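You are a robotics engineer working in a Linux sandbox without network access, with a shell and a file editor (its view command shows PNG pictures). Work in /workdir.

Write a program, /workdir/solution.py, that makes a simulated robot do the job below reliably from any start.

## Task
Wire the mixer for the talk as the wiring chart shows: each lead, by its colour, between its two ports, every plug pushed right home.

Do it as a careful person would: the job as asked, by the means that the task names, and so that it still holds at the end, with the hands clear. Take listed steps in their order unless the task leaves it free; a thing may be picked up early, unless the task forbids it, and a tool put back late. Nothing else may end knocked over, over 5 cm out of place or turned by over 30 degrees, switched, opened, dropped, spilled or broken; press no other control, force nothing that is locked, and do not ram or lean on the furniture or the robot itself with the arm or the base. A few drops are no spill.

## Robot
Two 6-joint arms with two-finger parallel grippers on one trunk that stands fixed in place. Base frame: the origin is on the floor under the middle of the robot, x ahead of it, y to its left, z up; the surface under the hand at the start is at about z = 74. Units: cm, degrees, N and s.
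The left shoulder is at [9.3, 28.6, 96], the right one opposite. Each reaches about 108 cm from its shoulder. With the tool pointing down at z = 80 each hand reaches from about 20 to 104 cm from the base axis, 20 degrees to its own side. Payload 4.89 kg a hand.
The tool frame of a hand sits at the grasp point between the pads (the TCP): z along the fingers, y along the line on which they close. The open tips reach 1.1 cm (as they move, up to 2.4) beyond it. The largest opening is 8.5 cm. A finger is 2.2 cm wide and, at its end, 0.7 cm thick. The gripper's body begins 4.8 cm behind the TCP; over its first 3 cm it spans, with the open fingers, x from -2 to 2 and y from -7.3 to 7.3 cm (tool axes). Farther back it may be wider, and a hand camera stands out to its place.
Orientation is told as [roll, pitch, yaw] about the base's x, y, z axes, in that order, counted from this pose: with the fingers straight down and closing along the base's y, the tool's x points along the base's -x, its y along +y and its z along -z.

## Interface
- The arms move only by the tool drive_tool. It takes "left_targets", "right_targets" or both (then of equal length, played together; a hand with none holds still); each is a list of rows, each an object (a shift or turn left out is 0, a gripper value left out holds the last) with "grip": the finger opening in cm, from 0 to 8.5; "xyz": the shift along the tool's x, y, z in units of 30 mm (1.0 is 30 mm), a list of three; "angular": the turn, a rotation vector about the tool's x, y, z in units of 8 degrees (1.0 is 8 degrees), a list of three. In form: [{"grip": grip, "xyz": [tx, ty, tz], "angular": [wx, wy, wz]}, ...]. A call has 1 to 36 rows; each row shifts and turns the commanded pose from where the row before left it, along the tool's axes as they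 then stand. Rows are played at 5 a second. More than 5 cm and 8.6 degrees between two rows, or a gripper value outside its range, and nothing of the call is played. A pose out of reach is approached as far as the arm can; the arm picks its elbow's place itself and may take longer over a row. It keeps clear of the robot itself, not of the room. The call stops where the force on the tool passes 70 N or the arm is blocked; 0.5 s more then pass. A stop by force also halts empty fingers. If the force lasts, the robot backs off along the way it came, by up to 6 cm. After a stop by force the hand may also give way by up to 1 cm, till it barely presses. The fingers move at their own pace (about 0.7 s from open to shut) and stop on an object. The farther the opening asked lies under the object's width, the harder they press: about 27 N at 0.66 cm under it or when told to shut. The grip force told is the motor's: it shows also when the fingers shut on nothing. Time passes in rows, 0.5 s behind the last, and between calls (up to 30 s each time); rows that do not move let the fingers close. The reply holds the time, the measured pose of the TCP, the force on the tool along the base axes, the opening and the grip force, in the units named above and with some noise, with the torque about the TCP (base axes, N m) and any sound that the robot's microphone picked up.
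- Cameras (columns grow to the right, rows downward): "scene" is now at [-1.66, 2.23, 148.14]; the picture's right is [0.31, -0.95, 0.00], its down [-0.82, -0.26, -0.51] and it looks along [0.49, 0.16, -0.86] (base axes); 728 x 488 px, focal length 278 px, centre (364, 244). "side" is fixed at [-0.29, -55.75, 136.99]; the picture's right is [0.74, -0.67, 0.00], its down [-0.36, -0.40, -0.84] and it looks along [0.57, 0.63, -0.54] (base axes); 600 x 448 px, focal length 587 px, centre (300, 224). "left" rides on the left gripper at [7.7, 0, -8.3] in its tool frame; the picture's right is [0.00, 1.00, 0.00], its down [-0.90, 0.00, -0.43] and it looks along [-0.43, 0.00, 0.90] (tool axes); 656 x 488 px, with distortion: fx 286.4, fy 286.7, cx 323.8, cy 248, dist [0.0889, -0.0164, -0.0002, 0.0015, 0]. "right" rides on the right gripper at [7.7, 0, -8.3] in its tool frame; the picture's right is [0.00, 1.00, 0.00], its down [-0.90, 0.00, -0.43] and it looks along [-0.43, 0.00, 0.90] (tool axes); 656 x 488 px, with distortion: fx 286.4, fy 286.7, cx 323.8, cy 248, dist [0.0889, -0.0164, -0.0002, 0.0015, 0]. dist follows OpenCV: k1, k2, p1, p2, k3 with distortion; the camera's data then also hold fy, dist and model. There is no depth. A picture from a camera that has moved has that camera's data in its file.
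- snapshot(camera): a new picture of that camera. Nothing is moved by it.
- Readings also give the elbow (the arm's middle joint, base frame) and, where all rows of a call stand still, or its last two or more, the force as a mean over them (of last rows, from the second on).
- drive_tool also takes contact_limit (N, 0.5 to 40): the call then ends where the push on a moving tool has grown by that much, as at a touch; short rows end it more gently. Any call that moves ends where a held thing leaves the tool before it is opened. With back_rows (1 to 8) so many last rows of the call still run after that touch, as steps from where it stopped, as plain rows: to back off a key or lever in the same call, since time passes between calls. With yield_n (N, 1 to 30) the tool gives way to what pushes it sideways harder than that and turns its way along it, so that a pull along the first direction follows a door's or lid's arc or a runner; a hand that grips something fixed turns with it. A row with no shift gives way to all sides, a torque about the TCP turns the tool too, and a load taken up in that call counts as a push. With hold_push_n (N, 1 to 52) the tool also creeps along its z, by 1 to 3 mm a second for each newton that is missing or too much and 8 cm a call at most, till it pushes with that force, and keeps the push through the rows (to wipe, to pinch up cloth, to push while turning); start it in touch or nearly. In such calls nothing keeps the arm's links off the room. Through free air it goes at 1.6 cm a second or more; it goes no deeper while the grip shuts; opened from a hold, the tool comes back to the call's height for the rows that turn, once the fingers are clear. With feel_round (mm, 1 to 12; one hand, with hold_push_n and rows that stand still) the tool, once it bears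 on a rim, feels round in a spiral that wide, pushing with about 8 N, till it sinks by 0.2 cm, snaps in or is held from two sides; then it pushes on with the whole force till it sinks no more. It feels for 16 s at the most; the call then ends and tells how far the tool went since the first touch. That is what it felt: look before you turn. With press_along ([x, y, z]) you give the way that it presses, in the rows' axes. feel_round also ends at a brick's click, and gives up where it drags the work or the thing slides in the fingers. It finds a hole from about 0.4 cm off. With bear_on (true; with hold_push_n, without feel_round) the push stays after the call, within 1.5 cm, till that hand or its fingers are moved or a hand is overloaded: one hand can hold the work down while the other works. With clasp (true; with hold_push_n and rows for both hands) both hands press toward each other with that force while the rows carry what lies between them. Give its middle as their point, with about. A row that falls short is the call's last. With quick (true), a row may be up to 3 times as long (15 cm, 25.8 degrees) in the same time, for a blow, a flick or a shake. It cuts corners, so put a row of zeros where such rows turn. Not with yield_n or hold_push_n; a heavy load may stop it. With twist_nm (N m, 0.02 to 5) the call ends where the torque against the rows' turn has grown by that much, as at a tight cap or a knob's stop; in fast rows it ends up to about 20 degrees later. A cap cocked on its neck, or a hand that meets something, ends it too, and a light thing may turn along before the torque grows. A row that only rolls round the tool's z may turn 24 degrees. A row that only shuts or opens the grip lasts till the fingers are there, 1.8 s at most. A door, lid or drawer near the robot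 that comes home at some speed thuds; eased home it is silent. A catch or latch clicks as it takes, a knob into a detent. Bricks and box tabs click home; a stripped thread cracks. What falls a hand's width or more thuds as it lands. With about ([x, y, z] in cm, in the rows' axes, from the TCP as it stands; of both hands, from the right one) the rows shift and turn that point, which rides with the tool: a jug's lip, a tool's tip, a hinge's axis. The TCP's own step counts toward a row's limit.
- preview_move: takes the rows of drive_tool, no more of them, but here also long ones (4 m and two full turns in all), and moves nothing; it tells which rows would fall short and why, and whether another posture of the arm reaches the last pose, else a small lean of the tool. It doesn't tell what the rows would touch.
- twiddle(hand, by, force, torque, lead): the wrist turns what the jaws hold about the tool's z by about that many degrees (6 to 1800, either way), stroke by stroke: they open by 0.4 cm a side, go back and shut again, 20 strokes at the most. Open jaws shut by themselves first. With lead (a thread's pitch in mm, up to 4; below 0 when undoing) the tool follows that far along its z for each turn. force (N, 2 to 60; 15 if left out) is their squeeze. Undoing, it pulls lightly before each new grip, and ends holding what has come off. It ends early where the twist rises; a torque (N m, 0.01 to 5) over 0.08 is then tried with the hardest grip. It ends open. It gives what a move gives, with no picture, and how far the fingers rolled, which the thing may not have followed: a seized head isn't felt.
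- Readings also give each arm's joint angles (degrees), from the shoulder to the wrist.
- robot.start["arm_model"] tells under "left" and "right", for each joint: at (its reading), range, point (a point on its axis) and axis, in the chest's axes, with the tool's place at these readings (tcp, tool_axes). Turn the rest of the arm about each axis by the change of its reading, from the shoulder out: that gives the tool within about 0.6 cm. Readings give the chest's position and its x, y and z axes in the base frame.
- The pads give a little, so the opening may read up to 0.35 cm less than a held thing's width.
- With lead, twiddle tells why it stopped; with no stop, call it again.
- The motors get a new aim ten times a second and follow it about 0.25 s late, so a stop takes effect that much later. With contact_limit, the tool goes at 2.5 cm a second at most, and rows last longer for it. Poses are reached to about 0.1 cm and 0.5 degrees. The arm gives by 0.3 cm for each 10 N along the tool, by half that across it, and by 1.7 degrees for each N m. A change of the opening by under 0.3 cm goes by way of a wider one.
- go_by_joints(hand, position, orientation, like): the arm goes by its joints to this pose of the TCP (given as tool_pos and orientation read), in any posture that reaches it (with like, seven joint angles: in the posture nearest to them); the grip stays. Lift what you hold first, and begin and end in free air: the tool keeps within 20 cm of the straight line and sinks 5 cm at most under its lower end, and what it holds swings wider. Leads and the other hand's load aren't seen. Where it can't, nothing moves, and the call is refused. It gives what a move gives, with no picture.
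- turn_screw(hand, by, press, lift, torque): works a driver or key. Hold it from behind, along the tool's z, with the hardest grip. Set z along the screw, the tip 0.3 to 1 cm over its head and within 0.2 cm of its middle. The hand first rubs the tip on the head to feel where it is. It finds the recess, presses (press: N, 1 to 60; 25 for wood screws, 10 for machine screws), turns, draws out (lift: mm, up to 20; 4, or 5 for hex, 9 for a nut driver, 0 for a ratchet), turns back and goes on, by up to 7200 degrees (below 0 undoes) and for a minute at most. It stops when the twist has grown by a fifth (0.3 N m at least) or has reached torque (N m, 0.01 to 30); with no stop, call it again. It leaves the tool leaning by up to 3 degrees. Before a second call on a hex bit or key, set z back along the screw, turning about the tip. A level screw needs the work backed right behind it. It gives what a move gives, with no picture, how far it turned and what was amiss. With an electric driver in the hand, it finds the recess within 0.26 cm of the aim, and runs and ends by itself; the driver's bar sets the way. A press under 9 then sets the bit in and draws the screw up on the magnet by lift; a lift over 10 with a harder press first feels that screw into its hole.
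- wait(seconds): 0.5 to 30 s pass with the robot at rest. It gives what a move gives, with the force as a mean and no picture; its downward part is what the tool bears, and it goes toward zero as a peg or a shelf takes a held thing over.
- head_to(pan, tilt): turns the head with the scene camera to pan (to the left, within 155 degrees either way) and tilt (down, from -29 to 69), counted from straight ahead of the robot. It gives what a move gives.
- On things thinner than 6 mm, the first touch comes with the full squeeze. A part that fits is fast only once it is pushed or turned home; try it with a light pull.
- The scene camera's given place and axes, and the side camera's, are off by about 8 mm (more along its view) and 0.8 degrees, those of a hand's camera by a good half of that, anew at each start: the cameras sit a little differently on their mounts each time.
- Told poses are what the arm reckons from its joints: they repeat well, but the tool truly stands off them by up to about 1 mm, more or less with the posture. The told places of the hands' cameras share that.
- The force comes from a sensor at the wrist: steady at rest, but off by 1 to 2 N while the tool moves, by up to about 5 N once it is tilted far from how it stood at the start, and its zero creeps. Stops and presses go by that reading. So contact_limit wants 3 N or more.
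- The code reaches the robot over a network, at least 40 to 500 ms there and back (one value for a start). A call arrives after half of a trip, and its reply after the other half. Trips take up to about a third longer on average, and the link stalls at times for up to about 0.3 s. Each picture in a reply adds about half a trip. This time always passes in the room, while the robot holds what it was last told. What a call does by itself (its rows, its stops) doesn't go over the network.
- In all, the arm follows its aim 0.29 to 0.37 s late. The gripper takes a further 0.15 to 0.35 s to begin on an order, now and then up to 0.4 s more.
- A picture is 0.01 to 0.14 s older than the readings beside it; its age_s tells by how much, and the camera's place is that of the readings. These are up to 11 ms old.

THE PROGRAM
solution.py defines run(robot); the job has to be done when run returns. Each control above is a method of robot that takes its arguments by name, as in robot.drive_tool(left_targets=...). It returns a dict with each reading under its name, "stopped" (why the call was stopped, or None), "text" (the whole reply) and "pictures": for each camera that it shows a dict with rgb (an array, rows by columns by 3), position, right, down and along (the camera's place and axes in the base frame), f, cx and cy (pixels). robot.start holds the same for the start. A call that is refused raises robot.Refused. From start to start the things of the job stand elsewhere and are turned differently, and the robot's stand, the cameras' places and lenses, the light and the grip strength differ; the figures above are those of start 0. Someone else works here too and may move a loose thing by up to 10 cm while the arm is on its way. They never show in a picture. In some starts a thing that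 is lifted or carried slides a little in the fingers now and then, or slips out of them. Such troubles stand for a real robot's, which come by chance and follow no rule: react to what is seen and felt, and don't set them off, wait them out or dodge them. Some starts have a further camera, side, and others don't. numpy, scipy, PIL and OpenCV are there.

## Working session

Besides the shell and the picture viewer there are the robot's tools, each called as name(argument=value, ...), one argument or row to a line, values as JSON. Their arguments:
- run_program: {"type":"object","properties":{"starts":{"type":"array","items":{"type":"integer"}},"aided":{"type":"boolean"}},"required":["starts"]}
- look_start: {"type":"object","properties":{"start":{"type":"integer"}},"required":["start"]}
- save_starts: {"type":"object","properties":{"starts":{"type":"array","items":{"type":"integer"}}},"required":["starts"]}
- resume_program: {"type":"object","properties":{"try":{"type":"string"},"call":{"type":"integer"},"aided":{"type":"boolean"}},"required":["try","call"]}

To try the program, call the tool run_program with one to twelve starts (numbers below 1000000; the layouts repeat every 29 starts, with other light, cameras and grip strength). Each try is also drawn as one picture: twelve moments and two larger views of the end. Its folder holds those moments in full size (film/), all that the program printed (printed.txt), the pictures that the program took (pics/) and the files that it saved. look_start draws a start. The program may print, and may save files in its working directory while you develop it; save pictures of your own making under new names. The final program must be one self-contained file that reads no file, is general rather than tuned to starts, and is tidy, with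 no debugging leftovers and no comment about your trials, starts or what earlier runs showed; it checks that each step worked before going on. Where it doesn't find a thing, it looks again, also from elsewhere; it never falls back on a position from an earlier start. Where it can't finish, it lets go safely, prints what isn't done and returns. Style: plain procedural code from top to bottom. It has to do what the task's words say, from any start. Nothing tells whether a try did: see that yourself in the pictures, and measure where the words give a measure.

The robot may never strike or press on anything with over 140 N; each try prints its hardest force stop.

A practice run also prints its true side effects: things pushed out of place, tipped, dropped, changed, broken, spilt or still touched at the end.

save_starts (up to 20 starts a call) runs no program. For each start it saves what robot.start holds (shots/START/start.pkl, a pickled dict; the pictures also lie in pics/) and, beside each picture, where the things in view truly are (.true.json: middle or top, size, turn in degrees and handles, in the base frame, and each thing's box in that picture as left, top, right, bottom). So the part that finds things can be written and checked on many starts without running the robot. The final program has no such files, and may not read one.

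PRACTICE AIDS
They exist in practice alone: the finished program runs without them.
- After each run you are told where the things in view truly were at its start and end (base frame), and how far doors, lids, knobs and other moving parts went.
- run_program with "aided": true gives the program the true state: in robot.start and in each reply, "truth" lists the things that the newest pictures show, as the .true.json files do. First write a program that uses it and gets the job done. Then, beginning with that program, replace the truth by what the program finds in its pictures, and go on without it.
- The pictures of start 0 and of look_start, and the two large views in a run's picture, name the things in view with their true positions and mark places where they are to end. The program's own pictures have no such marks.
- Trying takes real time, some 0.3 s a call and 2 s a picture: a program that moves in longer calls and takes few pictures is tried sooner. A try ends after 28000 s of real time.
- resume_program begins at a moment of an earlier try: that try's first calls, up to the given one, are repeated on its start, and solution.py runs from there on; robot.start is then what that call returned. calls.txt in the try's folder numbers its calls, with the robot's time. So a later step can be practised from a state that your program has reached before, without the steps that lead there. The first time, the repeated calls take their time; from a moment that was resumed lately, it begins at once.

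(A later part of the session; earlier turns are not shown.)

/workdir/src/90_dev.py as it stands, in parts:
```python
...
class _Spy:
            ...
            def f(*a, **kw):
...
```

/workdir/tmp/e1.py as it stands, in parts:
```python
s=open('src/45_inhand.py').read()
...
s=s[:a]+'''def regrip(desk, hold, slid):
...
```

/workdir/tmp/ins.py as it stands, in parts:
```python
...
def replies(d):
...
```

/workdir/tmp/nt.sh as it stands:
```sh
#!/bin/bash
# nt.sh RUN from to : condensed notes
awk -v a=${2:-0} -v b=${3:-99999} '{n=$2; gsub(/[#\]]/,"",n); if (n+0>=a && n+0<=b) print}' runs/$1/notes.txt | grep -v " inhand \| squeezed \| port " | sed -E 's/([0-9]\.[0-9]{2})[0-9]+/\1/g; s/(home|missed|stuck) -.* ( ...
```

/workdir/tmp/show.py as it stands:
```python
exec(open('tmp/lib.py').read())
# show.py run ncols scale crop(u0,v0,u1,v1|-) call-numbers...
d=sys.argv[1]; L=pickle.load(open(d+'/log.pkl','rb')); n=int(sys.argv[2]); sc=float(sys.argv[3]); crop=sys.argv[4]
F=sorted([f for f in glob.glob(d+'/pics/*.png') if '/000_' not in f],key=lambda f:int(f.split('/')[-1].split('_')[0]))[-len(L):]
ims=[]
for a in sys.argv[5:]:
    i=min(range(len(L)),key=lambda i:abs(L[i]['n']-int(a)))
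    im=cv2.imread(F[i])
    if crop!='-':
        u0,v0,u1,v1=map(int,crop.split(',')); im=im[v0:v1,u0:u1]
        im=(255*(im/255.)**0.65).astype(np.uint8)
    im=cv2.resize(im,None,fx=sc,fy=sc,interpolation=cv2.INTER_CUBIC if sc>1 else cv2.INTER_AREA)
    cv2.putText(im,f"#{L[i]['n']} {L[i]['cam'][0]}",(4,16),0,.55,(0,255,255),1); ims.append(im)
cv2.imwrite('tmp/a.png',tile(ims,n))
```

View /workdir/runs/039_start928002/film.png

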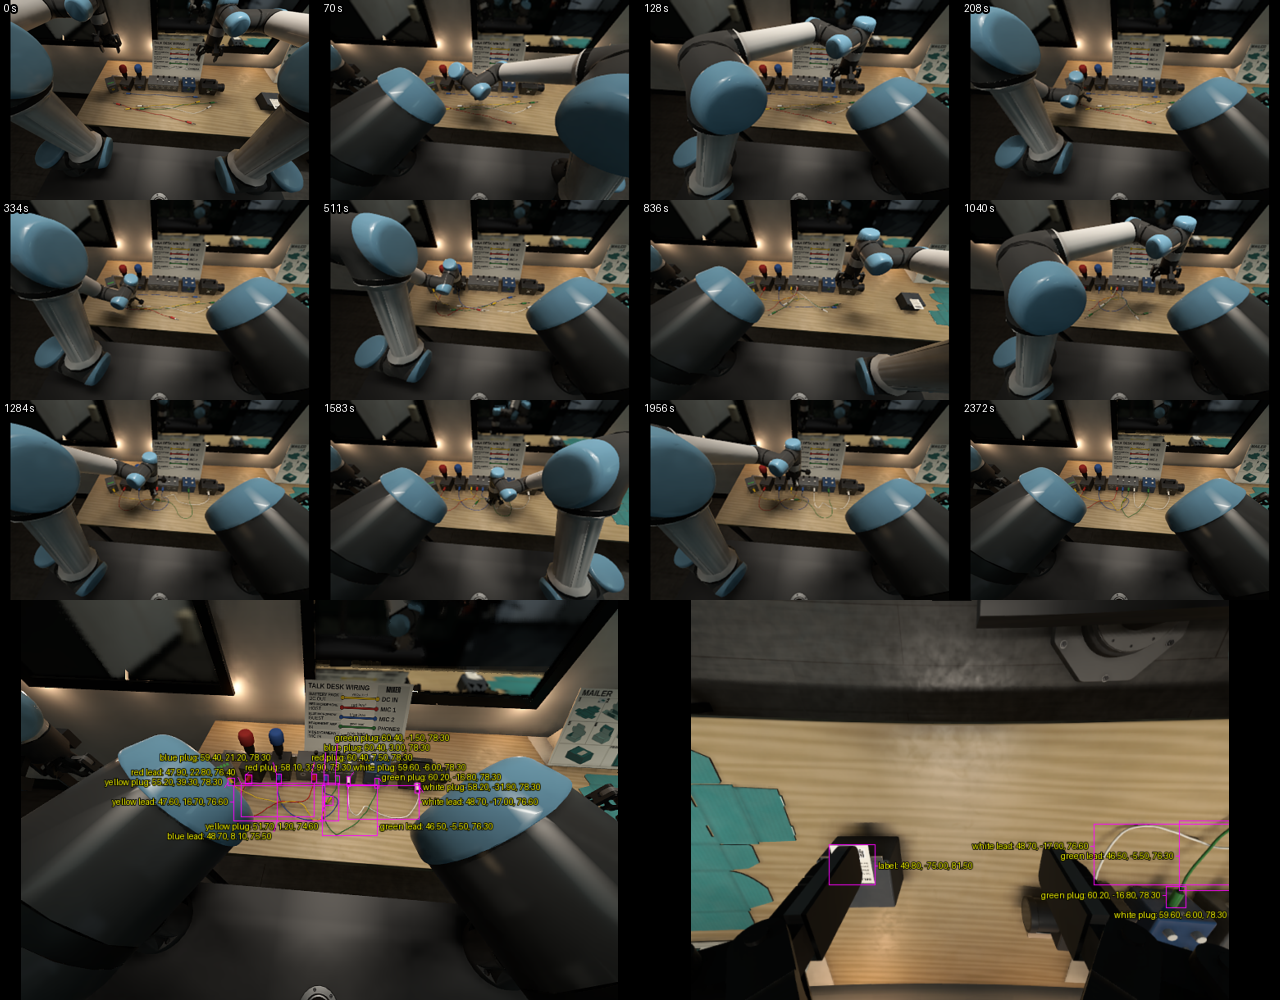

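```bash
cd /workdir; tmp/nt.sh 039_start928002 2092 99999 | cut -c1-190 | head -5;  tmp/nt.sh 039_start928002 1119 99999 | cut -c1-190; python3 tmp/show.py runs/039_start928002 3 0.65 - 579 627 685 694 756 816 819 860 928 955 1027 1108
```

```text
[2092s #1119] check white white True 1
[2092s #1119] check green green True 1
[2092s #1119] check white mixer True 1
[2092s #1119] check blue mixer True 1
[2092s #1119] check red mixer True 1
[2096s #1122] check yellow mixer True 2
[2096s #1122] check blue blue True 2
[2096s #1122] check red red True 2
[2096s #1122] check yellow yellow True 2
[2098s #1125] search green [([51.4, 6.5], 76, 1.06)]
[2103s #1128] inspect green [51.12, 7.25, 74.58] 84.0 1.09 clean False 0.91
[2103s #1128] shift green [51.12, 7.25, 74.58] 84.0 to [46.65, 7.72, 74.58] 84.0
[2118s #1136] pick green left [51.1, 7.05, 76.42, 84.0, 0.0, 0.0] above 0.35 gap 0.44 F [0.0, -0.1, 0.4] 15.8 hold [-0.2, 0.0, 2.16]
[2126s #1140] stopped  [47.34, 7.39, 79.86, 84.5, 0.6, -0.2] [2.6, 1.6, -0.7]
[2126s #1140] TROUBLE green mixer the green lead is caught
[2148s #1150] search green [([51.4, 6.4], 81, 1.03)]
[2154s #1156] drag green [48.87, 0.35, 74.2] 43.11 -7.3 [-7.89, -6.14, 0.0]
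[2170s #1164] pick green left [48.87, 0.35, 76.42, 43.12, 0.0, 0.0] above 0.0 gap 0.06 F [-0.1, 0.3, -0.2] 42.8 hold [0.01, 0.0, 2.29]
[2186s #1172] search green [([50.7, 5.3], 58, 1.05)]
[2190s #1175] inspect green [50.59, 6.18, 74.58] 67.5 1.13 clean False 1.12
[2190s #1175] shift green [50.59, 6.18, 74.58] 67.5 to [47.01, 9.29, 74.58] 67.5
[2206s #1183] pick green left [50.51, 5.99, 76.42, 67.5, 0.0, 0.0] above 0.36 gap 0.44 F [0.2, 0.2, 0.4] 15.0 hold [-0.1, 0.0, 2.16]
[2233s #1195] inspect green [46.76, 9.35, 74.58] 81.0 1.10 clean False 0.02
[2233s #1195] shift green [46.76, 9.35, 74.58] 81.0 to [39.35, 10.52, 74.58] 81.0
[2249s #1203] pick green left [46.73, 9.15, 76.42, 81.0, 0.0, 0.0] above 0.01 gap 0.07 F [0.4, 0.0, 0.0] 15.5 hold [-0.17, -0.0, 1.74]
[2273s #1214] inspect green [39.28, 11.27, 74.58] 108.0 1.07 clean True 0.0
[2289s #1222] pick green left [39.5, 10.58, 76.62, 108.0, 15.0, 0.0] above -0.03 gap 0.03 F [0.5, 0.0, 1.0] 18.9 hold [-0.23, 0.0, 2.07]
[2345s #1257] green mixer (0.0, 0.0) home .. -0.13:9(1,5) 0.03 SNAP 9
[2358s #1265] check white white True 1
[2358s #1265] check green green True 1
[2358s #1265] check white mixer True 1
[2358s #1265] check green mixer True 1
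[2358s #1265] check blue mixer True 1
[2358s #1265] check red mixer True 1
[2367s #1274] check yellow mixer False 4
[2367s #1274] check blue blue True 4
[2367s #1274] check red red True 4
[2367s #1274] check yellow yellow True 4
```

View /workdir/tmp/a.png

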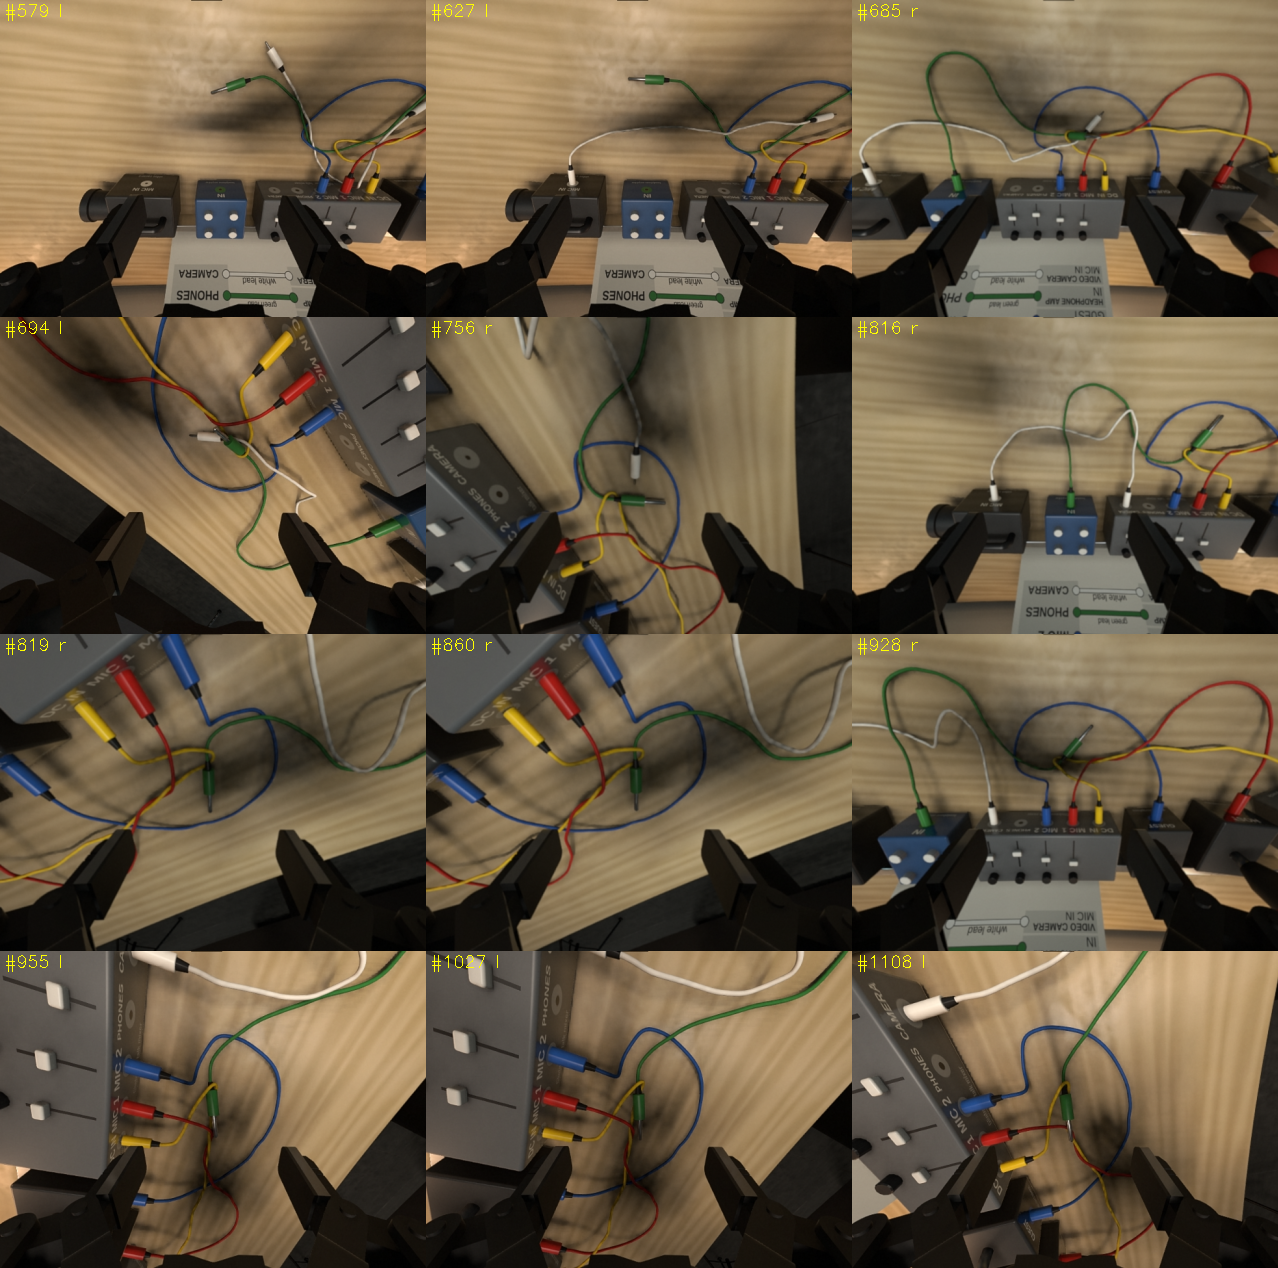

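```bash
cd /workdir; tmp/nt.sh 039_start2902 70 99999 | cut -c1-170 | grep -v "^\S* \S* check" | head -130
```

```text
[116s #70] calibrate left [-0.16, -0.32, 1.16] [-0.25, -0.36, 0.27] z 78.16 n {'mixer': 41, 'yellow': 5, 'red': 4, 'blue': 7, 'green': 4, 'white': 2} res 0.11 0.27
[116s #70] calibrate left [-0.16, -0.32, 1.16] [-0.24, -0.36, 0.27] z 78.16 n {'mixer': 41, 'yellow': 5, 'red': 4, 'blue': 7, 'green': 4, 'white': 2} res 0.11 0.29
[116s #70] calibrate left [-0.16, -0.32, 1.16] [-0.24, -0.36, 0.27] z 78.16 n {'mixer': 41, 'yellow': 5, 'red': 4, 'blue': 7, 'green': 4, 'white': 2} res 0.11 0.29
[116s #70] {'mixer': ([61.01, 3.06], 0.1), 'yellow': ([56.23, 41.48], 29.0), 'red': ([58.65, 32.85], -6.5), 'blue': ([60.01, 21.35], 1.5), 'green': ([61.04, -16.96], 0.0)
[130s #76] search yellow [([41.8, 27.2], 104, 1.15), ([52.2, -24.1], -66, 1.15)]
[130s #76] search red [([34.7, -16.3], -102, 1.16), ([45.2, 35.2], 78, 1.08)]
[130s #76] search blue [([56.8, -22.4], -87, 1.13), ([55.9, 30.1], 88, 1.08)]
[130s #76] search green [([42.8, 16.6], 98, 1.18), ([52.5, -34.9], -78, 1.1)]
[130s #76] search white [([45.2, 18.7], 94, 1.2), ([48.4, -32.1], -56, 1.16)]
[130s #76] search yellow [([41.8, 27.2], 104, 1.15), ([52.2, -24.1], -66, 1.15)]
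[130s #76] search red [([34.7, -16.3], -102, 1.16), ([45.2, 35.2], 78, 1.08)]
[130s #76] search blue [([56.8, -22.4], -87, 1.13), ([55.9, 30.1], 88, 1.08)]
[130s #76] search blue [([56.8, -22.4], -87, 1.13), ([55.9, 30.1], 88, 1.08)]
[141s #79] inspect blue [55.96, 30.24, 74.56] 91.5 1.15 clean True 0.0
[141s #79] TROUBLE blue blue the blue plug does not lie where it can be taken
[159s #88] search blue [([56.8, -22.5], -88, 1.12), ([55.8, 30.2], 88, 1.06)]
[179s #99] rake blue [56.03, 23.63, 74.18] 0.55 0.65 above 0.03
[183s #100] raked [-6.97, -0.07, 0.06] [0.6, -0.2, -0.3]
[197s #107] search blue [([56.7, -21.8], -87, 1.12), ([50.8, 29.8], 74, 1.03)]
[201s #110] inspect blue [50.98, 29.96, 74.56] 75.0 1.17 clean True 0.0
[218s #118] pick blue left [50.79, 29.27, 76.6, 75.0, 15.0, 0.0] above 0.01 gap 0.07 F [0.9, -0.1, -0.6] 10.9 hold [-0.17, -0.0, 2.13]
[264s #148] blue blue (0.0, 0.0) home .. -0.08:10(0,6) 0.06 SNAP 13
[282s #159] search red [([34.6, -16.3], -102, 1.17), ([45.2, 35.2], 78, 1.1)]
[287s #162] inspect red [45.3, 35.3, 74.56] 78.0 1.14 clean True 0.0
[304s #170] pick red left [45.15, 34.6, 76.6, 78.0, 15.0, 0.0] above -0.01 gap 0.05 F [0.8, -0.1, -0.1] 10.1 hold [-0.14, -0.0, 2.13]
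[350s #200] red red (0.0, 0.0) home .. -0.12:9(1,6) 0.04 SNAP 9
[369s #211] search yellow [([41.0, 27.0], 108, 1.19), ([52.1, -24.1], -68, 1.14)]
[375s #214] inspect yellow [41.01, 27.2, 74.56] 108.0 1.17 clean False 0.68
[375s #214] shift yellow [41.01, 27.2, 74.56] 108.0 to [38.16, 26.27, 74.56] 108.0
[390s #222] pick yellow left [41.08, 27.01, 76.4, 108.0, 0.0, 0.0] above 0.38 gap 0.44 F [0.5, 0.2, 0.3] 10.2 hold [-0.25, -0.0, 2.29]
[413s #233] inspect yellow [38.13, 26.35, 74.56] 111.0 1.12 clean True 0.0
[430s #241] pick yellow left [38.41, 25.64, 76.6, 111.0, 15.0, 0.0] above 0.01 gap 0.07 F [0.9, 0.8, -0.5] 10.4 hold [-0.17, 0.0, 2.32]
[469s #262] yellow yellow (0.0, 0.0) home .. -0.41:11(1,7) -0.16 SNAP 9
[489s #273] search yellow [([49.8, -6.9], -64, 1.19)]
[494s #276] inspect yellow [50.06, -7.09, 74.56] -63.0 1.22 clean False 1.25
[494s #276] shift yellow [50.06, -7.09, 74.56] -63.0 to [53.39, -3.72, 74.56] -63.0
[510s #284] pick yellow left [49.97, -6.92, 76.4, -63.0, 0.0, 0.0] above 0.38 gap 0.44 F [0.4, 0.3, -0.1] 12.8 hold [-0.25, 0.0, 2.3]
[535s #296] inspect yellow [53.16, -3.93, 74.56] -57.0 1.13 clean False 0.87
[535s #296] shift yellow [53.16, -3.93, 74.56] -57.0 to [55.3, 1.03, 74.56] -32.0
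[553s #304] pick yellow left [53.05, -3.76, 76.4, -57.0, 0.0, 0.0] above 0.37 gap 0.44 F [0.4, 0.3, 0.1] 10.2 hold [-0.19, -0.0, 2.28]
[576s #315] inspect yellow [55.36, 0.65, 74.56] -18.0 1.23 clean True 0.0
[594s #323] pick yellow left [54.64, 0.89, 76.6, -18.0, 15.0, 0.0] above 0.0 gap 0.06 F [0.2, -0.3, 0.5] 9.3 hold [-0.19, 0.0, 2.29]
[632s #344] yellow mixer (0.0, 0.0) home .. -0.14:9(1,5) -0.07 SNAP 12
[650s #355] search red [([36.2, -5.0], -100, 1.2)]
[655s #358] inspect red [36.11, -5.27, 74.56] -100.5 1.21 clean True 0.0
[672s #366] pick red left [36.24, -4.57, 76.6, -100.5, 15.0, 0.0] above -0.01 gap 0.05 F [0.5, 0.2, 0.7] 10.1 hold [-0.22, -0.0, 2.14]
[723s #395] red mixer (0.0, 0.0) home .. -0.28:9(1,6) -0.09 SNAP 9
[741s #406] search blue [([56.0, -18.4], -63, 1.1)]
[752s #411] inspect blue [56.0, -18.41, 74.56] -66.0 1.16 clean True 0.0
[752s #411] shift blue [56.0, -18.41, 74.56] -66.0 to [48.69, -16.74, 74.56] -66.0
[770s #419] pick blue right [55.6, -18.37, 76.67, -66.0, 0.0, 10.0] above -0.03 gap 0.03 F [-0.2, 0.1, 0.3] 11.5 hold [-0.22, 0.0, 2.06]
[795s #430] inspect blue [48.88, -16.79, 74.56] -64.5 1.15 clean True 0.0
[811s #438] pick blue right [48.57, -16.14, 76.6, -64.5, 15.0, 0.0] above 0.02 gap 0.08 F [0.3, 0.8, 0.5] 10.6 hold [-0.23, -0.0, 2.14]
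[861s #467] blue mixer (0.0, 0.0) home .. -0.27:9(0,6) -0.06 SNAP 9
[879s #477] search green [([40.4, 22.4], 92, 1.13), ([42.5, -7.6], -118, 1.11)]
[879s #477] search white [([45.3, 20.2], 76, 1.16), ([48.1, -30.6], -68, 1.12)]
[879s #477] search white [([45.3, 20.2], 76, 1.16), ([48.1, -30.6], -68, 1.12)]
[886s #480] inspect white [48.09, -30.69, 74.56] -67.5 1.13 clean True 0.0
[902s #488] pick white right [47.8, -29.98, 76.6, -67.5, 15.0, 0.0] above -0.0 gap 0.06 F [0.7, 1.0, -0.1] 9.5 hold [-0.24, 0.0, 2.32]
[923s #492] drawn out [45.0, -59.04, 92.14, -90.07, 14.7, 0.1] None [44.99, -59.05, 92.15, -90.1, 14.7, 0.0]
[970s #518] white white (0.0, 0.0) home .. -0.11:9(1,6) 0.06 SNAP 9
[1046s #563] search green [([44.2, -13.4], -118, 1.05)]
[1052s #566] inspect green [44.0, -13.48, 74.56] -120.0 1.07 clean False 0.63
[1052s #566] shift green [44.0, -13.48, 74.56] -120.0 to [40.1, -11.23, 74.56] -120.0
[1068s #574] pick green right [43.35, -14.61, 76.4, -120.0, 0.0, 0.0] above 0.01 gap 0.07 F [0.3, 0.1, 0.4] 9.4 hold [1.29, -0.0, 1.83]
[1092s #585] inspect green [39.63, -11.04, 74.56] -124.5 1.12 clean False 0.40
[1092s #585] shift green [39.63, -11.04, 74.56] -124.5 to [34.69, -7.64, 74.56] -124.5
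[1107s #593] pick green right [39.29, -11.54, 76.4, -124.5, 0.0, 0.0] above -0.0 gap 0.06 F [0.0, 0.3, 0.2] 8.6 hold [0.64, -0.0, 1.83]
[1131s #604] inspect green [34.7, -7.53, 74.56] -126.0 1.12 clean False 0.58
[1131s #604] shift green [34.7, -7.53, 74.56] -126.0 to [43.2, -13.7, 74.56] -126.0
[1147s #612] pick green right [34.35, -8.01, 76.4, -126.0, 0.0, 0.0] above -0.0 gap 0.44 F [0.0, 0.2, 0.1] 9.4 hold [0.6, -0.0, 2.17]
[1178s #626] inspect green [43.8, -12.58, 74.56] -106.5 0.94 clean False 0.28
[1178s #626] TROUBLE green green the green plug does not lie where it can be taken
[1241s #666] search green [([43.9, -12.8], -100, 1.06)]
[1246s #672] drag green [45.78, 2.55, 74.18] 88.01 -15.45 [1.39, 9.9, 0.0]
[1264s #680] pick green right [45.78, 2.55, 76.4, 88.01, 0.0, 0.0] above 0.04 gap 0.1 F [0.2, 0.4, 0.1] 37.8 hold [-0.1, 0.0, 2.33]
[1344s #725] search green [([44.8, -2.8], -96, 0.93)]
[1349s #728] inspect green [44.94, -2.59, 74.56] -103.5 0.92 clean True 0.0
[1366s #736] pick green right [45.1, -1.89, 76.6, -103.5, 15.0, 0.0] above -0.03 gap 0.03 F [0.3, 0.6, 1.4] 9.3 hold [-0.15, 0.0, 2.15]
[1388s #741] drawn out [41.01, -59.16, 92.0, -90.03, 15.2, -0.1]  [43.86, -23.43, 89.62, -98.05, 15.0, -0.19]
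[1434s #771] green green (0.0, 0.0) home .. -0.07:9(0,6) 0.06 SNAP 11
[1447s #779] search white [([58.1, -21.7], -138, 1.02)]
[1458s #785] inspect white [57.32, -22.11, 74.56] -132.0 1.05 clean True 0.0
[1458s #785] shift white [57.32, -22.11, 74.56] -132.0 to [51.97, -21.33, 74.56] -107.0
[1479s #793] pick white right [57.17, -21.71, 76.64, -132.0, 0.0, 10.0] above -0.04 gap 0.02 F [0.2, 0.2, 0.4] 11.0 hold [-0.22, -0.0, 2.24]
[1504s #804] inspect white [51.75, -21.36, 74.56] -111.0 1.03 clean True 0.0
[1521s #812] pick white right [52.03, -20.65, 76.6, -111.0, 15.0, 0.0] above -0.01 gap 0.05 F [0.6, 0.2, 0.5] 12.9 hold [-0.18, 0.0, 2.31]
[1573s #842] white mixer (0.0, 0.0) stuck .. 0.37:0(-1,0)
[1576s #843] TROUBLE white mixer the white plug did not go home
[1587s #849] search white [([59.3, -4.1], -56, 1.18)]
[1592s #852] inspect white [59.13, -4.45, 74.56] -51.0 1.03 clean True 0.01
[1592s #852] TROUBLE white mixer the white plug does not lie where it can be taken
[1662s #895] search green []
[1662s #895] TROUBLE green mixer found no loose green plug
[1724s #935] search green []
[1724s #935] TROUBLE green mixer found no loose green plug
[1728s #938] search white [([59.3, -4.0], -56, 1.17)]
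[1732s #941] inspect white [59.17, -4.43, 74.56] -51.0 1.03 clean True 0.01
[1732s #941] TROUBLE white mixer the white plug does not lie where it can be taken
[1744s #947] search white [([59.3, -4.0], -56, 1.18)]
[1751s #953] drag white [45.24, -10.83, 74.18] 61.31 -20.13 [-8.25, -5.66, 0.0]
[1767s #961] pick white right [45.24, -10.83, 76.4, 61.32, 0.0, 0.0] above 0.02 gap 0.08 F [-0.5, -0.3, -0.2] 38.0 hold [0.08, -0.0, 2.34]
[1787s #969] search white [([52.4, -7.0], -22, 1.1)]
[1790s #972] inspect white [52.38, -7.2, 74.56] -21.0 1.13 clean False 0.40
[1790s #972] shift white [52.38, -7.2, 74.56] -21.0 to [54.85, -4.94, 74.56] -21.0
[1806s #980] pick white right [52.19, -7.13, 76.4, -21.0, 0.0, 0.0] above 0.39 gap 0.45 F [0.1, -0.2, 3.0] 9.1 hold [-0.21, -0.0, 2.39]
[1829s #991] inspect white [55.64, -5.3, 74.56] -21.0 1.20 clean True 0.0
[1846s #999] pick white right [54.93, -5.03, 76.6, -21.0, 15.0, 0.0] above -0.0 gap 0.06 F [-0.7, -0.4, -0.7] 11.1 hold [-0.11, 0.0, 2.28]
[1887s #1025] white mixer (0.0, 0.0) home .. 0.10:10(0,7) 0.27 SNAP 11
[1959s #1070] search green []
[1959s #1070] TROUBLE green mixer found no loose green plug
[2021s #1110] search green []
[2021s #1110] TROUBLE green mixer found no loose green plug
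[2083s #1150] search green []
[2083s #1150] TROUBLE green mixer found no loose green plug
[2146s #1190] search green []
[2146s #1190] TROUBLE green mixer found no loose green plug
[2214s #1236] search green []
[2214s #1236] TROUBLE green mixer found no loose green plug
[2276s #1276] search green []
[2276s #1276] TROUBLE green mixer found no loose green plug
[2339s #1316] search green []
[2339s #1316] TROUBLE green mixer found no loose green plug
[2400s #1356] search green []
[2400s #1356] TROUBLE green mixer found no loose green plug
[2462s #1396] search green []
[2462s #1396] TROUBLE green mixer found no loose green plug
[2524s #1436] search green []
[2524s #1436] TROUBLE green mixer found no loose green plug
[2596s #1482] search green []
```

```bash
cd /workdir; python3 tmp/show.py runs/039_start2902 3 0.65 - 474 477 524 527 530 533 536 539 566 626 779 849; grep "white mixer (0.0" runs/039_start2902/notes.txt | head -1; grep "^#84[0-3] " runs/039_start2902/replies.txt | cut -c1-700
```

```text
[1573s #842] white mixer (0.0, 0.0) stuck -1.88:-0(0,0)[0.03,0.02] -1.76:0(-0,0)[0.04,0.02] -1.56:-0(-0,0)[-0.05,0.02] -1.34:0(0,0)[0.07,0.01] -1.25:0(-0,0)[-0.02,-0.02] -1.04:0(0,-0) -0.86:1(-1,0) -0.74:0(-0,0) -0.57:1(-0,-0) -0.56:6(-1,1) -0.55:8(-1,3) -0.54:11(-2,6) -0.54:14(-2,6) -0.48:18(-1,8) -0.45:22(-1,8) -0.45:25(-2,9)[14,0] REGRIP 0.37:0(-1,0) turned [-0.02, 1.4, 0.09]
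#840 drive_tool {'right_targets': 2} clock: 1570.5 | left_tool_pos: [30.03, 57.88, 104.92] | left_orientation: [0.3, -0.2, 0.0] | left_ft_force: [0.4, 0.9, -0.4] | left_mean force: [0.32, 0.86, -0.23] | left_wrist_torque: [-0.09, 0.0, -0.01] | left_gripper_width: 8.51 | left_grasp_force: 0.1 | left_joint angles: [-61.3, -34.0, 0.0, 127.2, 93.5, 89.9, -61.2] | left_elbow: [-4.81, 20.81, 131.2] | right_tool_pos: [58.18, -5.94, 80.53] | right_orientation: [0.2, -13.7, 0.7] | right_ft_force: [-0.4, 0.3, -0.5] | right_mean force: [-0.48, 0.16, -0.58] | right_wrist_torque: [-0.04, -0.02, 0.03] | right_gripper_width: 1.73 | right_grasp_force: 0.1 | right_joint angles: [24.5, 31.9, 0.0, 108.6, 153.2
#841 drive_tool {'right_targets': 1} clock: 1571.6 | left_tool_pos: [30.03, 57.88, 104.92] | left_orientation: [0.3, -0.2, 0.0] | left_ft_force: [0.5, 0.8, 0.0] | left_wrist_torque: [-0.09, 0.02, 0.01] | left_gripper_width: 8.51 | left_grasp_force: 0.0 | left_joint angles: [-61.3, -34.0, 0.0, 127.2, 93.5, 89.9, -61.2] | left_elbow: [-4.81, 20.81, 131.2] | right_tool_pos: [58.9, -5.99, 80.15] | right_orientation: [0.4, -16.2, 0.6] | right_ft_force: [-0.1, -0.2, -0.6] | right_wrist_torque: [0.02, -0.02, 0.04] | right_gripper_width: 1.73 | right_grasp_force: 0.0 | right_joint angles: [24.5, 32.9, 0.0, 109.2, 157.1, 96.2, 23.0] | right_elbow: [26.69, -31.8, 131.7] | right joints allow a turn abo
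#842 drive_tool {'right_targets': 2} clock: 1573.4 | left_tool_pos: [30.03, 57.88, 104.92] | left_orientation: [0.3, -0.2, 0.0] | left_ft_force: [0.4, 0.8, -0.1] | left_mean force: [0.42, 0.75, -0.14] | left_wrist_torque: [-0.09, 0.01, 0.01] | left_gripper_width: 8.51 | left_grasp_force: 0.1 | left_joint angles: [-61.3, -34.0, 0.0, 127.2, 93.5, 89.9, -61.2] | left_elbow: [-4.81, 20.81, 131.2] | right_tool_pos: [58.95, -6.0, 80.15] | right_orientation: [0.3, -16.3, 0.6] | right_ft_force: [-0.5, -0.2, -0.4] | right_mean force: [-0.46, -0.04, -0.48] | right_wrist_torque: [0.01, -0.06, 0.04] | right_gripper_width: 0.0 | right_grasp_force: 28.6 | right_joint angles: [24.5, 32.9, 0.0, 109.2, 157.2
#843 drive_tool {'right_targets': 7} clock: 1575.9 | left_tool_pos: [30.03, 57.88, 104.92] | left_orientation: [0.3, -0.2, 0.0] | left_ft_force: [0.4, 0.6, -0.1] | left_wrist_torque: [-0.07, 0.01, 0.02] | left_gripper_width: 8.51 | left_grasp_force: 0.0 | left_joint angles: [-61.3, -34.0, 0.0, 127.2, 93.5, 89.9, -61.2] | left_elbow: [-4.81, 20.81, 131.2] | right_tool_pos: [56.37, -6.08, 80.12] | right_orientation: [0.3, -16.3, 0.6] | right_ft_force: [0.1, 0.1, -0.6] | right_wrist_torque: [0.0, 0.01, 0.01] | right_gripper_width: 0.0 | right_grasp_force: 29.2 | right_joint angles: [25.6, 31.1, 0.0, 112.8, 158.8, 96.5, 24.0] | right_elbow: [25.5, -31.89, 132.39] | right joints allow a turn abou
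```

View /workdir/tmp/a.png

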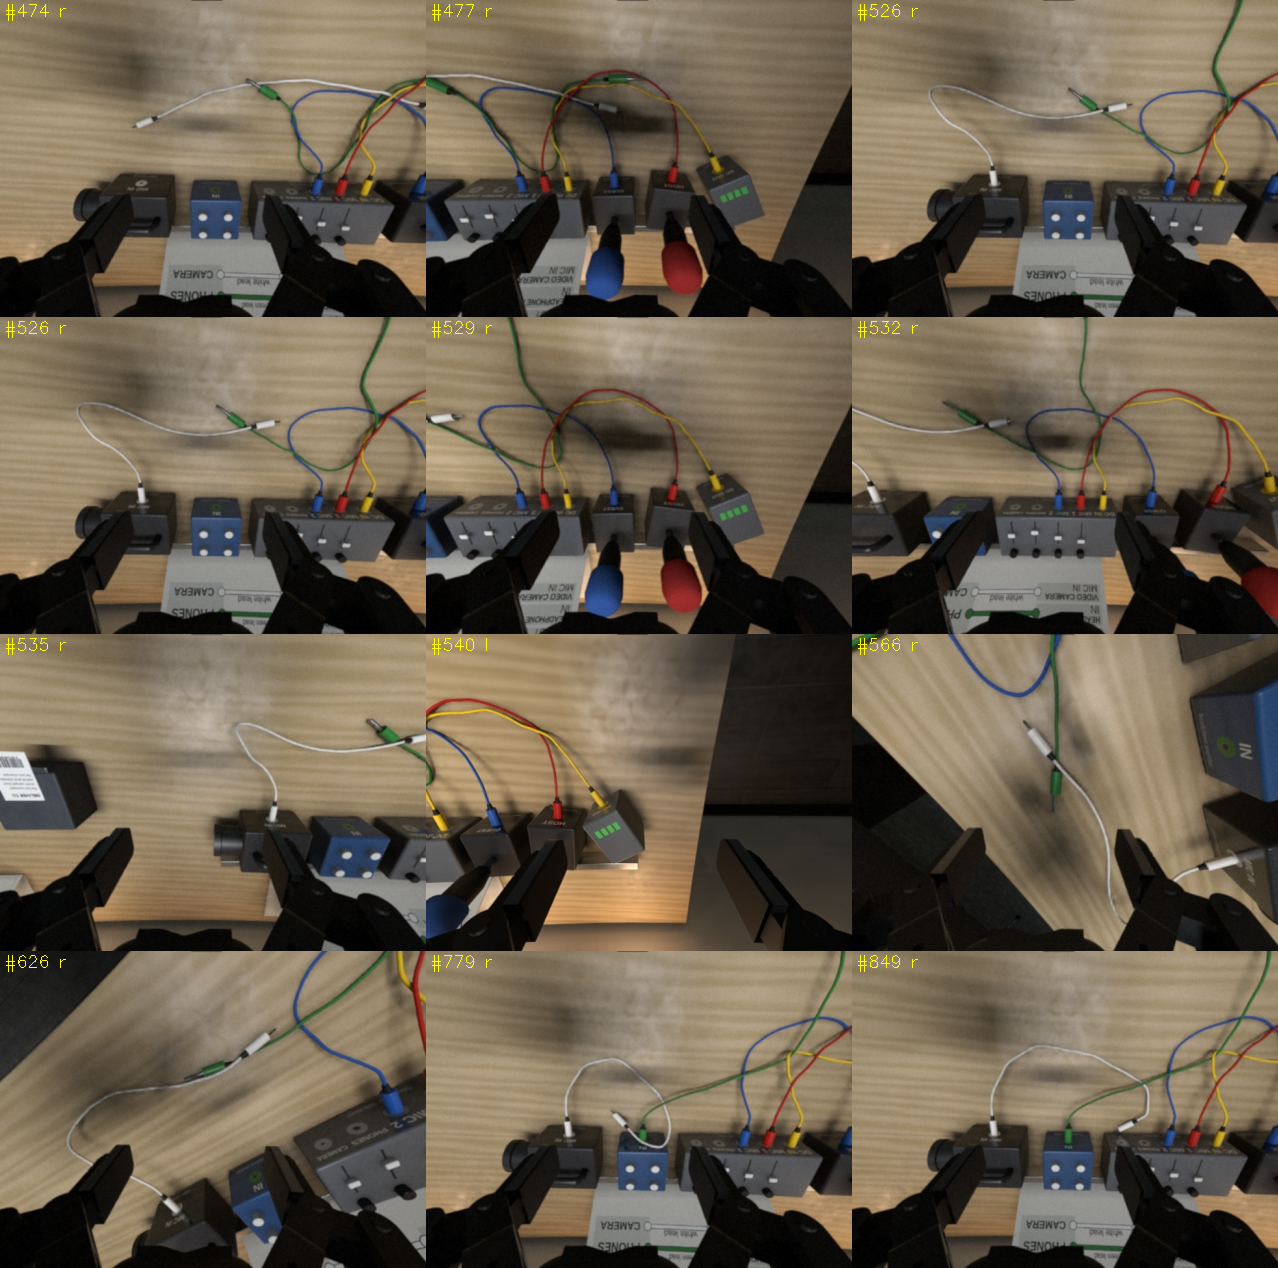

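```bash
cd /workdir; python3 - <<'E'
import re
for l in open('runs/039_start928002/replies.txt'):
    m=re.match(r'#(\d+) (\w+) (\{.*?\})',l)
    n=int(m.group(1))
    if 1180<=n<=1260:
        p=re.search(r'left_tool_pos: (\[.*?\])',l); f=re.search(r'left_ft_force: (\[.*?\])',l); w=re.search(r'left_gripper_width: ([\d.]+)',l)
        h=re.search(r'heard[^|]*',l); s=re.search(r'stopped[^|]*',l)
        if p: print(n,m.group(3)[:50],p.group(1),f.group(1),w.group(1),h.group(0) if h else '', s.group(0)[:80] if s else '')
E
python3 tmp/show.py runs/039_start928002 3 0.65 - 1175 1195 1214 1226 1230 1265
```

```text
1180 {'left_targets': 17, 'contact_limit': 3.0} [50.5, 6.04, 76.73] [0.1, 0.2, 1.1] 2.16  stopped in row 14 (left hand): the force on the tool changed by as much as was a
1181 {'left_targets': 1} [50.5, 6.04, 76.76] [0.5, 0.0, 0.5] 2.16  
1182 {'left_targets': 2} [50.51, 6.05, 76.78] [0.2, 0.2, 0.5] 1.73  
1183 {'left_targets': 2} [50.55, 6.08, 76.84] [0.2, 0.2, 0.4] 1.37  
1184 {'left_targets': 2, 'contact_limit': 5.0} [50.48, 6.03, 77.21] [0.3, 0.4, -0.4] 1.39  
1185 {'left_targets': 8, 'contact_limit': 5.0} [49.67, 3.82, 77.3] [0.5, 0.8, 0.0] 1.39 heard: pop  stopped in row 8 (left hand): the force on the tool changed by as much as was as
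1187 {'left_targets': 7, 'contact_limit': 5.0} [46.87, 9.2, 79.77] [0.4, -0.3, -0.2] 1.37  
1188 {'left_targets': 3, 'contact_limit': 5.0} [46.96, 9.18, 78.46] [-0.2, -0.4, -0.1] 1.37  
1189 {'left_targets': 17, 'contact_limit': 3.0} [47.01, 9.17, 76.64] [0.5, 0.0, 0.8] 1.37  stopped in row 17 (left hand): the force on the tool changed by as much as was a
1190 {'left_targets': 1} [47.01, 9.18, 76.73] [0.1, 0.1, 0.1] 1.37  
1191 {'left_targets': 2} [47.01, 9.18, 76.73] [-0.5, 0.4, 0.0] 2.4  
1192 {'left_targets': 9, 'contact_limit': 4.0} [46.93, 9.19, 90.96] [-0.2, 0.2, -0.6] 2.4  
1194 {'left_targets': 1} [46.67, 8.35, 88.59] [0.0, 0.4, 0.1] 8.52  
1197 {'left_targets': 2} [46.68, 9.16, 85.41] [0.2, 0.1, 0.5] 2.11  
1198 {'left_targets': 2} [46.82, 9.13, 80.96] [0.2, 0.2, 0.4] 2.11  
1199 {'left_targets': 6, 'contact_limit': 5.0} [46.72, 9.15, 78.0] [0.0, 0.2, 0.3] 2.11  
1200 {'left_targets': 17, 'contact_limit': 3.0} [46.69, 9.16, 76.38] [0.1, -0.5, 0.9] 2.11  stopped in row 17 (left hand): the force on the tool changed by as much as was a
1201 {'left_targets': 1} [46.69, 9.16, 76.38] [0.0, 0.0, 0.7] 2.11  
1202 {'left_targets': 2} [46.68, 9.18, 76.42] [0.1, 0.1, -0.1] 1.61  
1203 {'left_targets': 2} [46.68, 9.18, 76.42] [0.4, 0.0, 0.0] 1.39  
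1204 {'left_targets': 2, 'contact_limit': 5.0} [46.69, 9.17, 76.83] [-0.1, 0.4, -0.6] 1.39  
1206 {'left_targets': 7, 'contact_limit': 5.0} [39.33, 10.39, 79.47] [0.4, 0.8, -0.1] 1.37  
1207 {'left_targets': 3, 'contact_limit': 5.0} [39.27, 10.31, 77.99] [0.8, 0.7, -0.4] 1.37  
1208 {'left_targets': 17, 'contact_limit': 3.0} [39.32, 10.4, 76.44] [0.5, 0.6, 1.1] 1.37  stopped in row 16 (left hand): the force on the tool changed by as much as was a
1209 {'left_targets': 1} [39.33, 10.42, 76.53] [0.2, 0.6, 0.1] 1.37  
1210 {'left_targets': 2} [39.33, 10.3, 76.54] [0.0, 0.2, 0.0] 2.4  
1211 {'left_targets': 9, 'contact_limit': 4.0} [39.37, 10.32, 90.96] [-0.4, 0.2, -0.5] 2.4  
1213 {'left_targets': 1} [39.2, 9.52, 88.59] [-0.2, 0.2, -0.1] 8.52  
1216 {'left_targets': 5} [39.48, 10.6, 85.66] [0.9, -0.2, 0.7] 2.11  
1217 {'left_targets': 2} [39.53, 10.58, 81.12] [0.6, 0.2, 1.4] 2.11  
1218 {'left_targets': 6, 'contact_limit': 5.0} [39.49, 10.61, 78.23] [0.6, 0.0, 1.0] 2.11  
1219 {'left_targets': 17, 'contact_limit': 3.0} [39.53, 10.58, 76.55] [0.7, 0.2, 1.1] 2.11  stopped in row 16 (left hand): the force on the tool changed by as much as was a
1220 {'left_targets': 1} [39.54, 10.56, 76.64] [0.6, 0.0, 0.5] 2.11  
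1221 {'left_targets': 2} [39.55, 10.56, 76.62] [0.6, 0.2, 0.8] 1.63  
1222 {'left_targets': 2} [39.55, 10.56, 76.62] [0.5, 0.0, 1.0] 1.44  
1223 {'left_targets': 2, 'contact_limit': 5.0} [39.54, 10.57, 77.08] [0.4, 0.7, 0.1] 1.44  
1224 {'left_targets': 2} [39.55, 10.57, 77.08] [0.7, 0.4, 0.0] 1.44  
1226 {'left_targets': 19, 'contact_limit': 5.0} [53.74, 0.65, 91.22] [-0.7, 1.2, -1.4] 1.44  
1229 {'left_targets': 5, 'contact_limit': 5.0} [53.83, 9.42, 91.25] [-0.4, 0.3, -0.7] 1.39  
1232 {'left_targets': 3, 'contact_limit': 5.0} [53.72, 5.36, 91.19] [-0.7, 0.7, -0.9] 1.39  
1234 {'left_targets': 8, 'contact_limit': 5.0} [54.39, -1.41, 80.31] [-0.8, 0.5, -0.4] 1.39  
1236 {'left_targets': 2, 'contact_limit': 5.0} [55.23, -1.5, 80.23] [-0.8, 0.2, -0.7] 1.39  
1237 {'left_targets': 2} [55.24, -1.52, 80.25] [-0.8, 0.3, -0.7] 1.39  
1238 {'left_targets': 1} [55.37, -1.43, 80.24] [-0.6, -0.3, -0.6] 1.39  
1239 {'left_targets': 1} [55.56, -1.41, 80.22] [-0.9, 0.0, -1.1] 1.39  
1240 {'left_targets': 1} [55.73, -1.46, 80.3] [-0.5, 0.5, -0.9] 1.39  
1241 {'left_targets': 1} [55.88, -1.45, 80.3] [-0.7, 0.7, -0.8] 1.39  
1242 {'left_targets': 1} [56.07, -1.42, 80.18] [-1.0, 0.7, -0.7] 1.39  
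1243 {'left_targets': 1} [56.23, -1.4, 80.2] [-0.7, 0.4, -0.5] 1.39  
1244 {'left_targets': 1} [56.53, -1.39, 80.23] [-0.8, 0.5, -0.4] 1.39  
1245 {'left_targets': 1} [56.78, -1.4, 80.26] [-2.2, -0.3, 0.4] 1.39  
1246 {'left_targets': 1} [57.0, -1.44, 80.26] [-5.1, 1.6, 0.3] 1.39  
1247 {'left_targets': 1} [57.33, -1.39, 80.23] [-3.8, 0.1, -0.4] 1.39  
1248 {'left_targets': 1} [57.5, -1.42, 80.23] [-3.5, 0.3, -0.1] 1.39  
1249 {'left_targets': 1} [57.57, -1.4, 80.24] [-6.6, 0.5, 0.8] 1.39  
1250 {'left_targets': 1} [57.69, -1.41, 80.25] [-8.9, 1.1, 2.7] 1.39  
1251 {'left_targets': 1} [57.76, -1.4, 80.23] [-11.4, 1.2, 3.5] 1.39  
1252 {'left_targets': 1} [57.96, -1.41, 80.24] [-9.9, 0.7, 2.5] 1.39  
1253 {'left_targets': 1} [58.16, -1.41, 80.24] [-9.5, 1.2, 4.5] 1.39  
1254 {'left_targets': 1} [58.28, -1.41, 80.22] [-9.6, 1.6, 4.8] 1.39  
1255 {'left_targets': 1} [58.51, -1.4, 80.21] [-9.6, 1.4, 4.4] 1.39  
1256 {'left_targets': 1} [58.67, -1.42, 80.2] [-9.8, 1.3, 4.3] 1.39 heard: snap
 
1257 {'left_targets': 1} [58.77, -1.39, 80.21] [-9.9, -0.7, 3.8] 1.39  
1258 {'left_targets': 1} [58.77, -1.4, 80.21] [-7.9, 1.6, 3.8] 1.39  
1259 {'left_targets': 1} [58.77, -1.39, 80.21] [-4.1, -1.0, 1.4] 1.39  
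1260 {'left_targets': 1} [58.77, -1.38, 80.21] [-0.6, -2.5, -0.9] 1.39  
```

View /workdir/tmp/a.png

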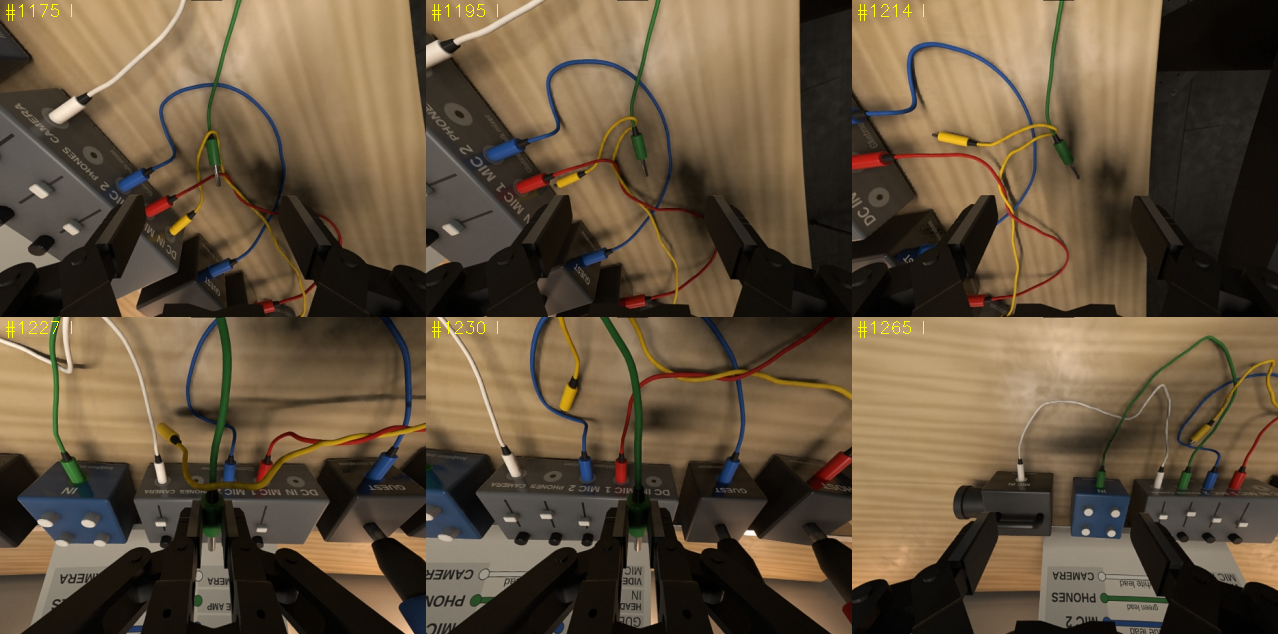

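```bash
cd /workdir; grep -o "heard: [a-z ,]*" runs/*/replies.txt | grep -v "snap *$" | sort | uniq -c | sort -k2 | tail -40; cat runs/039_start928002/calls.txt | sed -n '1183,1187p' | cut -c1-200; grep -c . runs/036_start551000/calls.txt; head -3 runs/036_start551000/calls.txt | cut -c1-200
```

```text
      1 runs/013_start91/replies.txt:heard: pop
      1 runs/013_start91/replies.txt:heard: pop 
      1 runs/017_start95/replies.txt:heard: thud 
      1 runs/027_start216/replies.txt:heard: thud 
      1 runs/039_start928002/replies.txt:heard: pop 
1183 2206.2 s drive_tool
1184 2207.6 s drive_tool
1185 2209.9 s drive_tool
1186 2210.2 s preview_move
1187 2214.8 s drive_tool
779
1 0.2 s preview_move
2 2.6 s drive_tool
3 2.9 s preview_move
```

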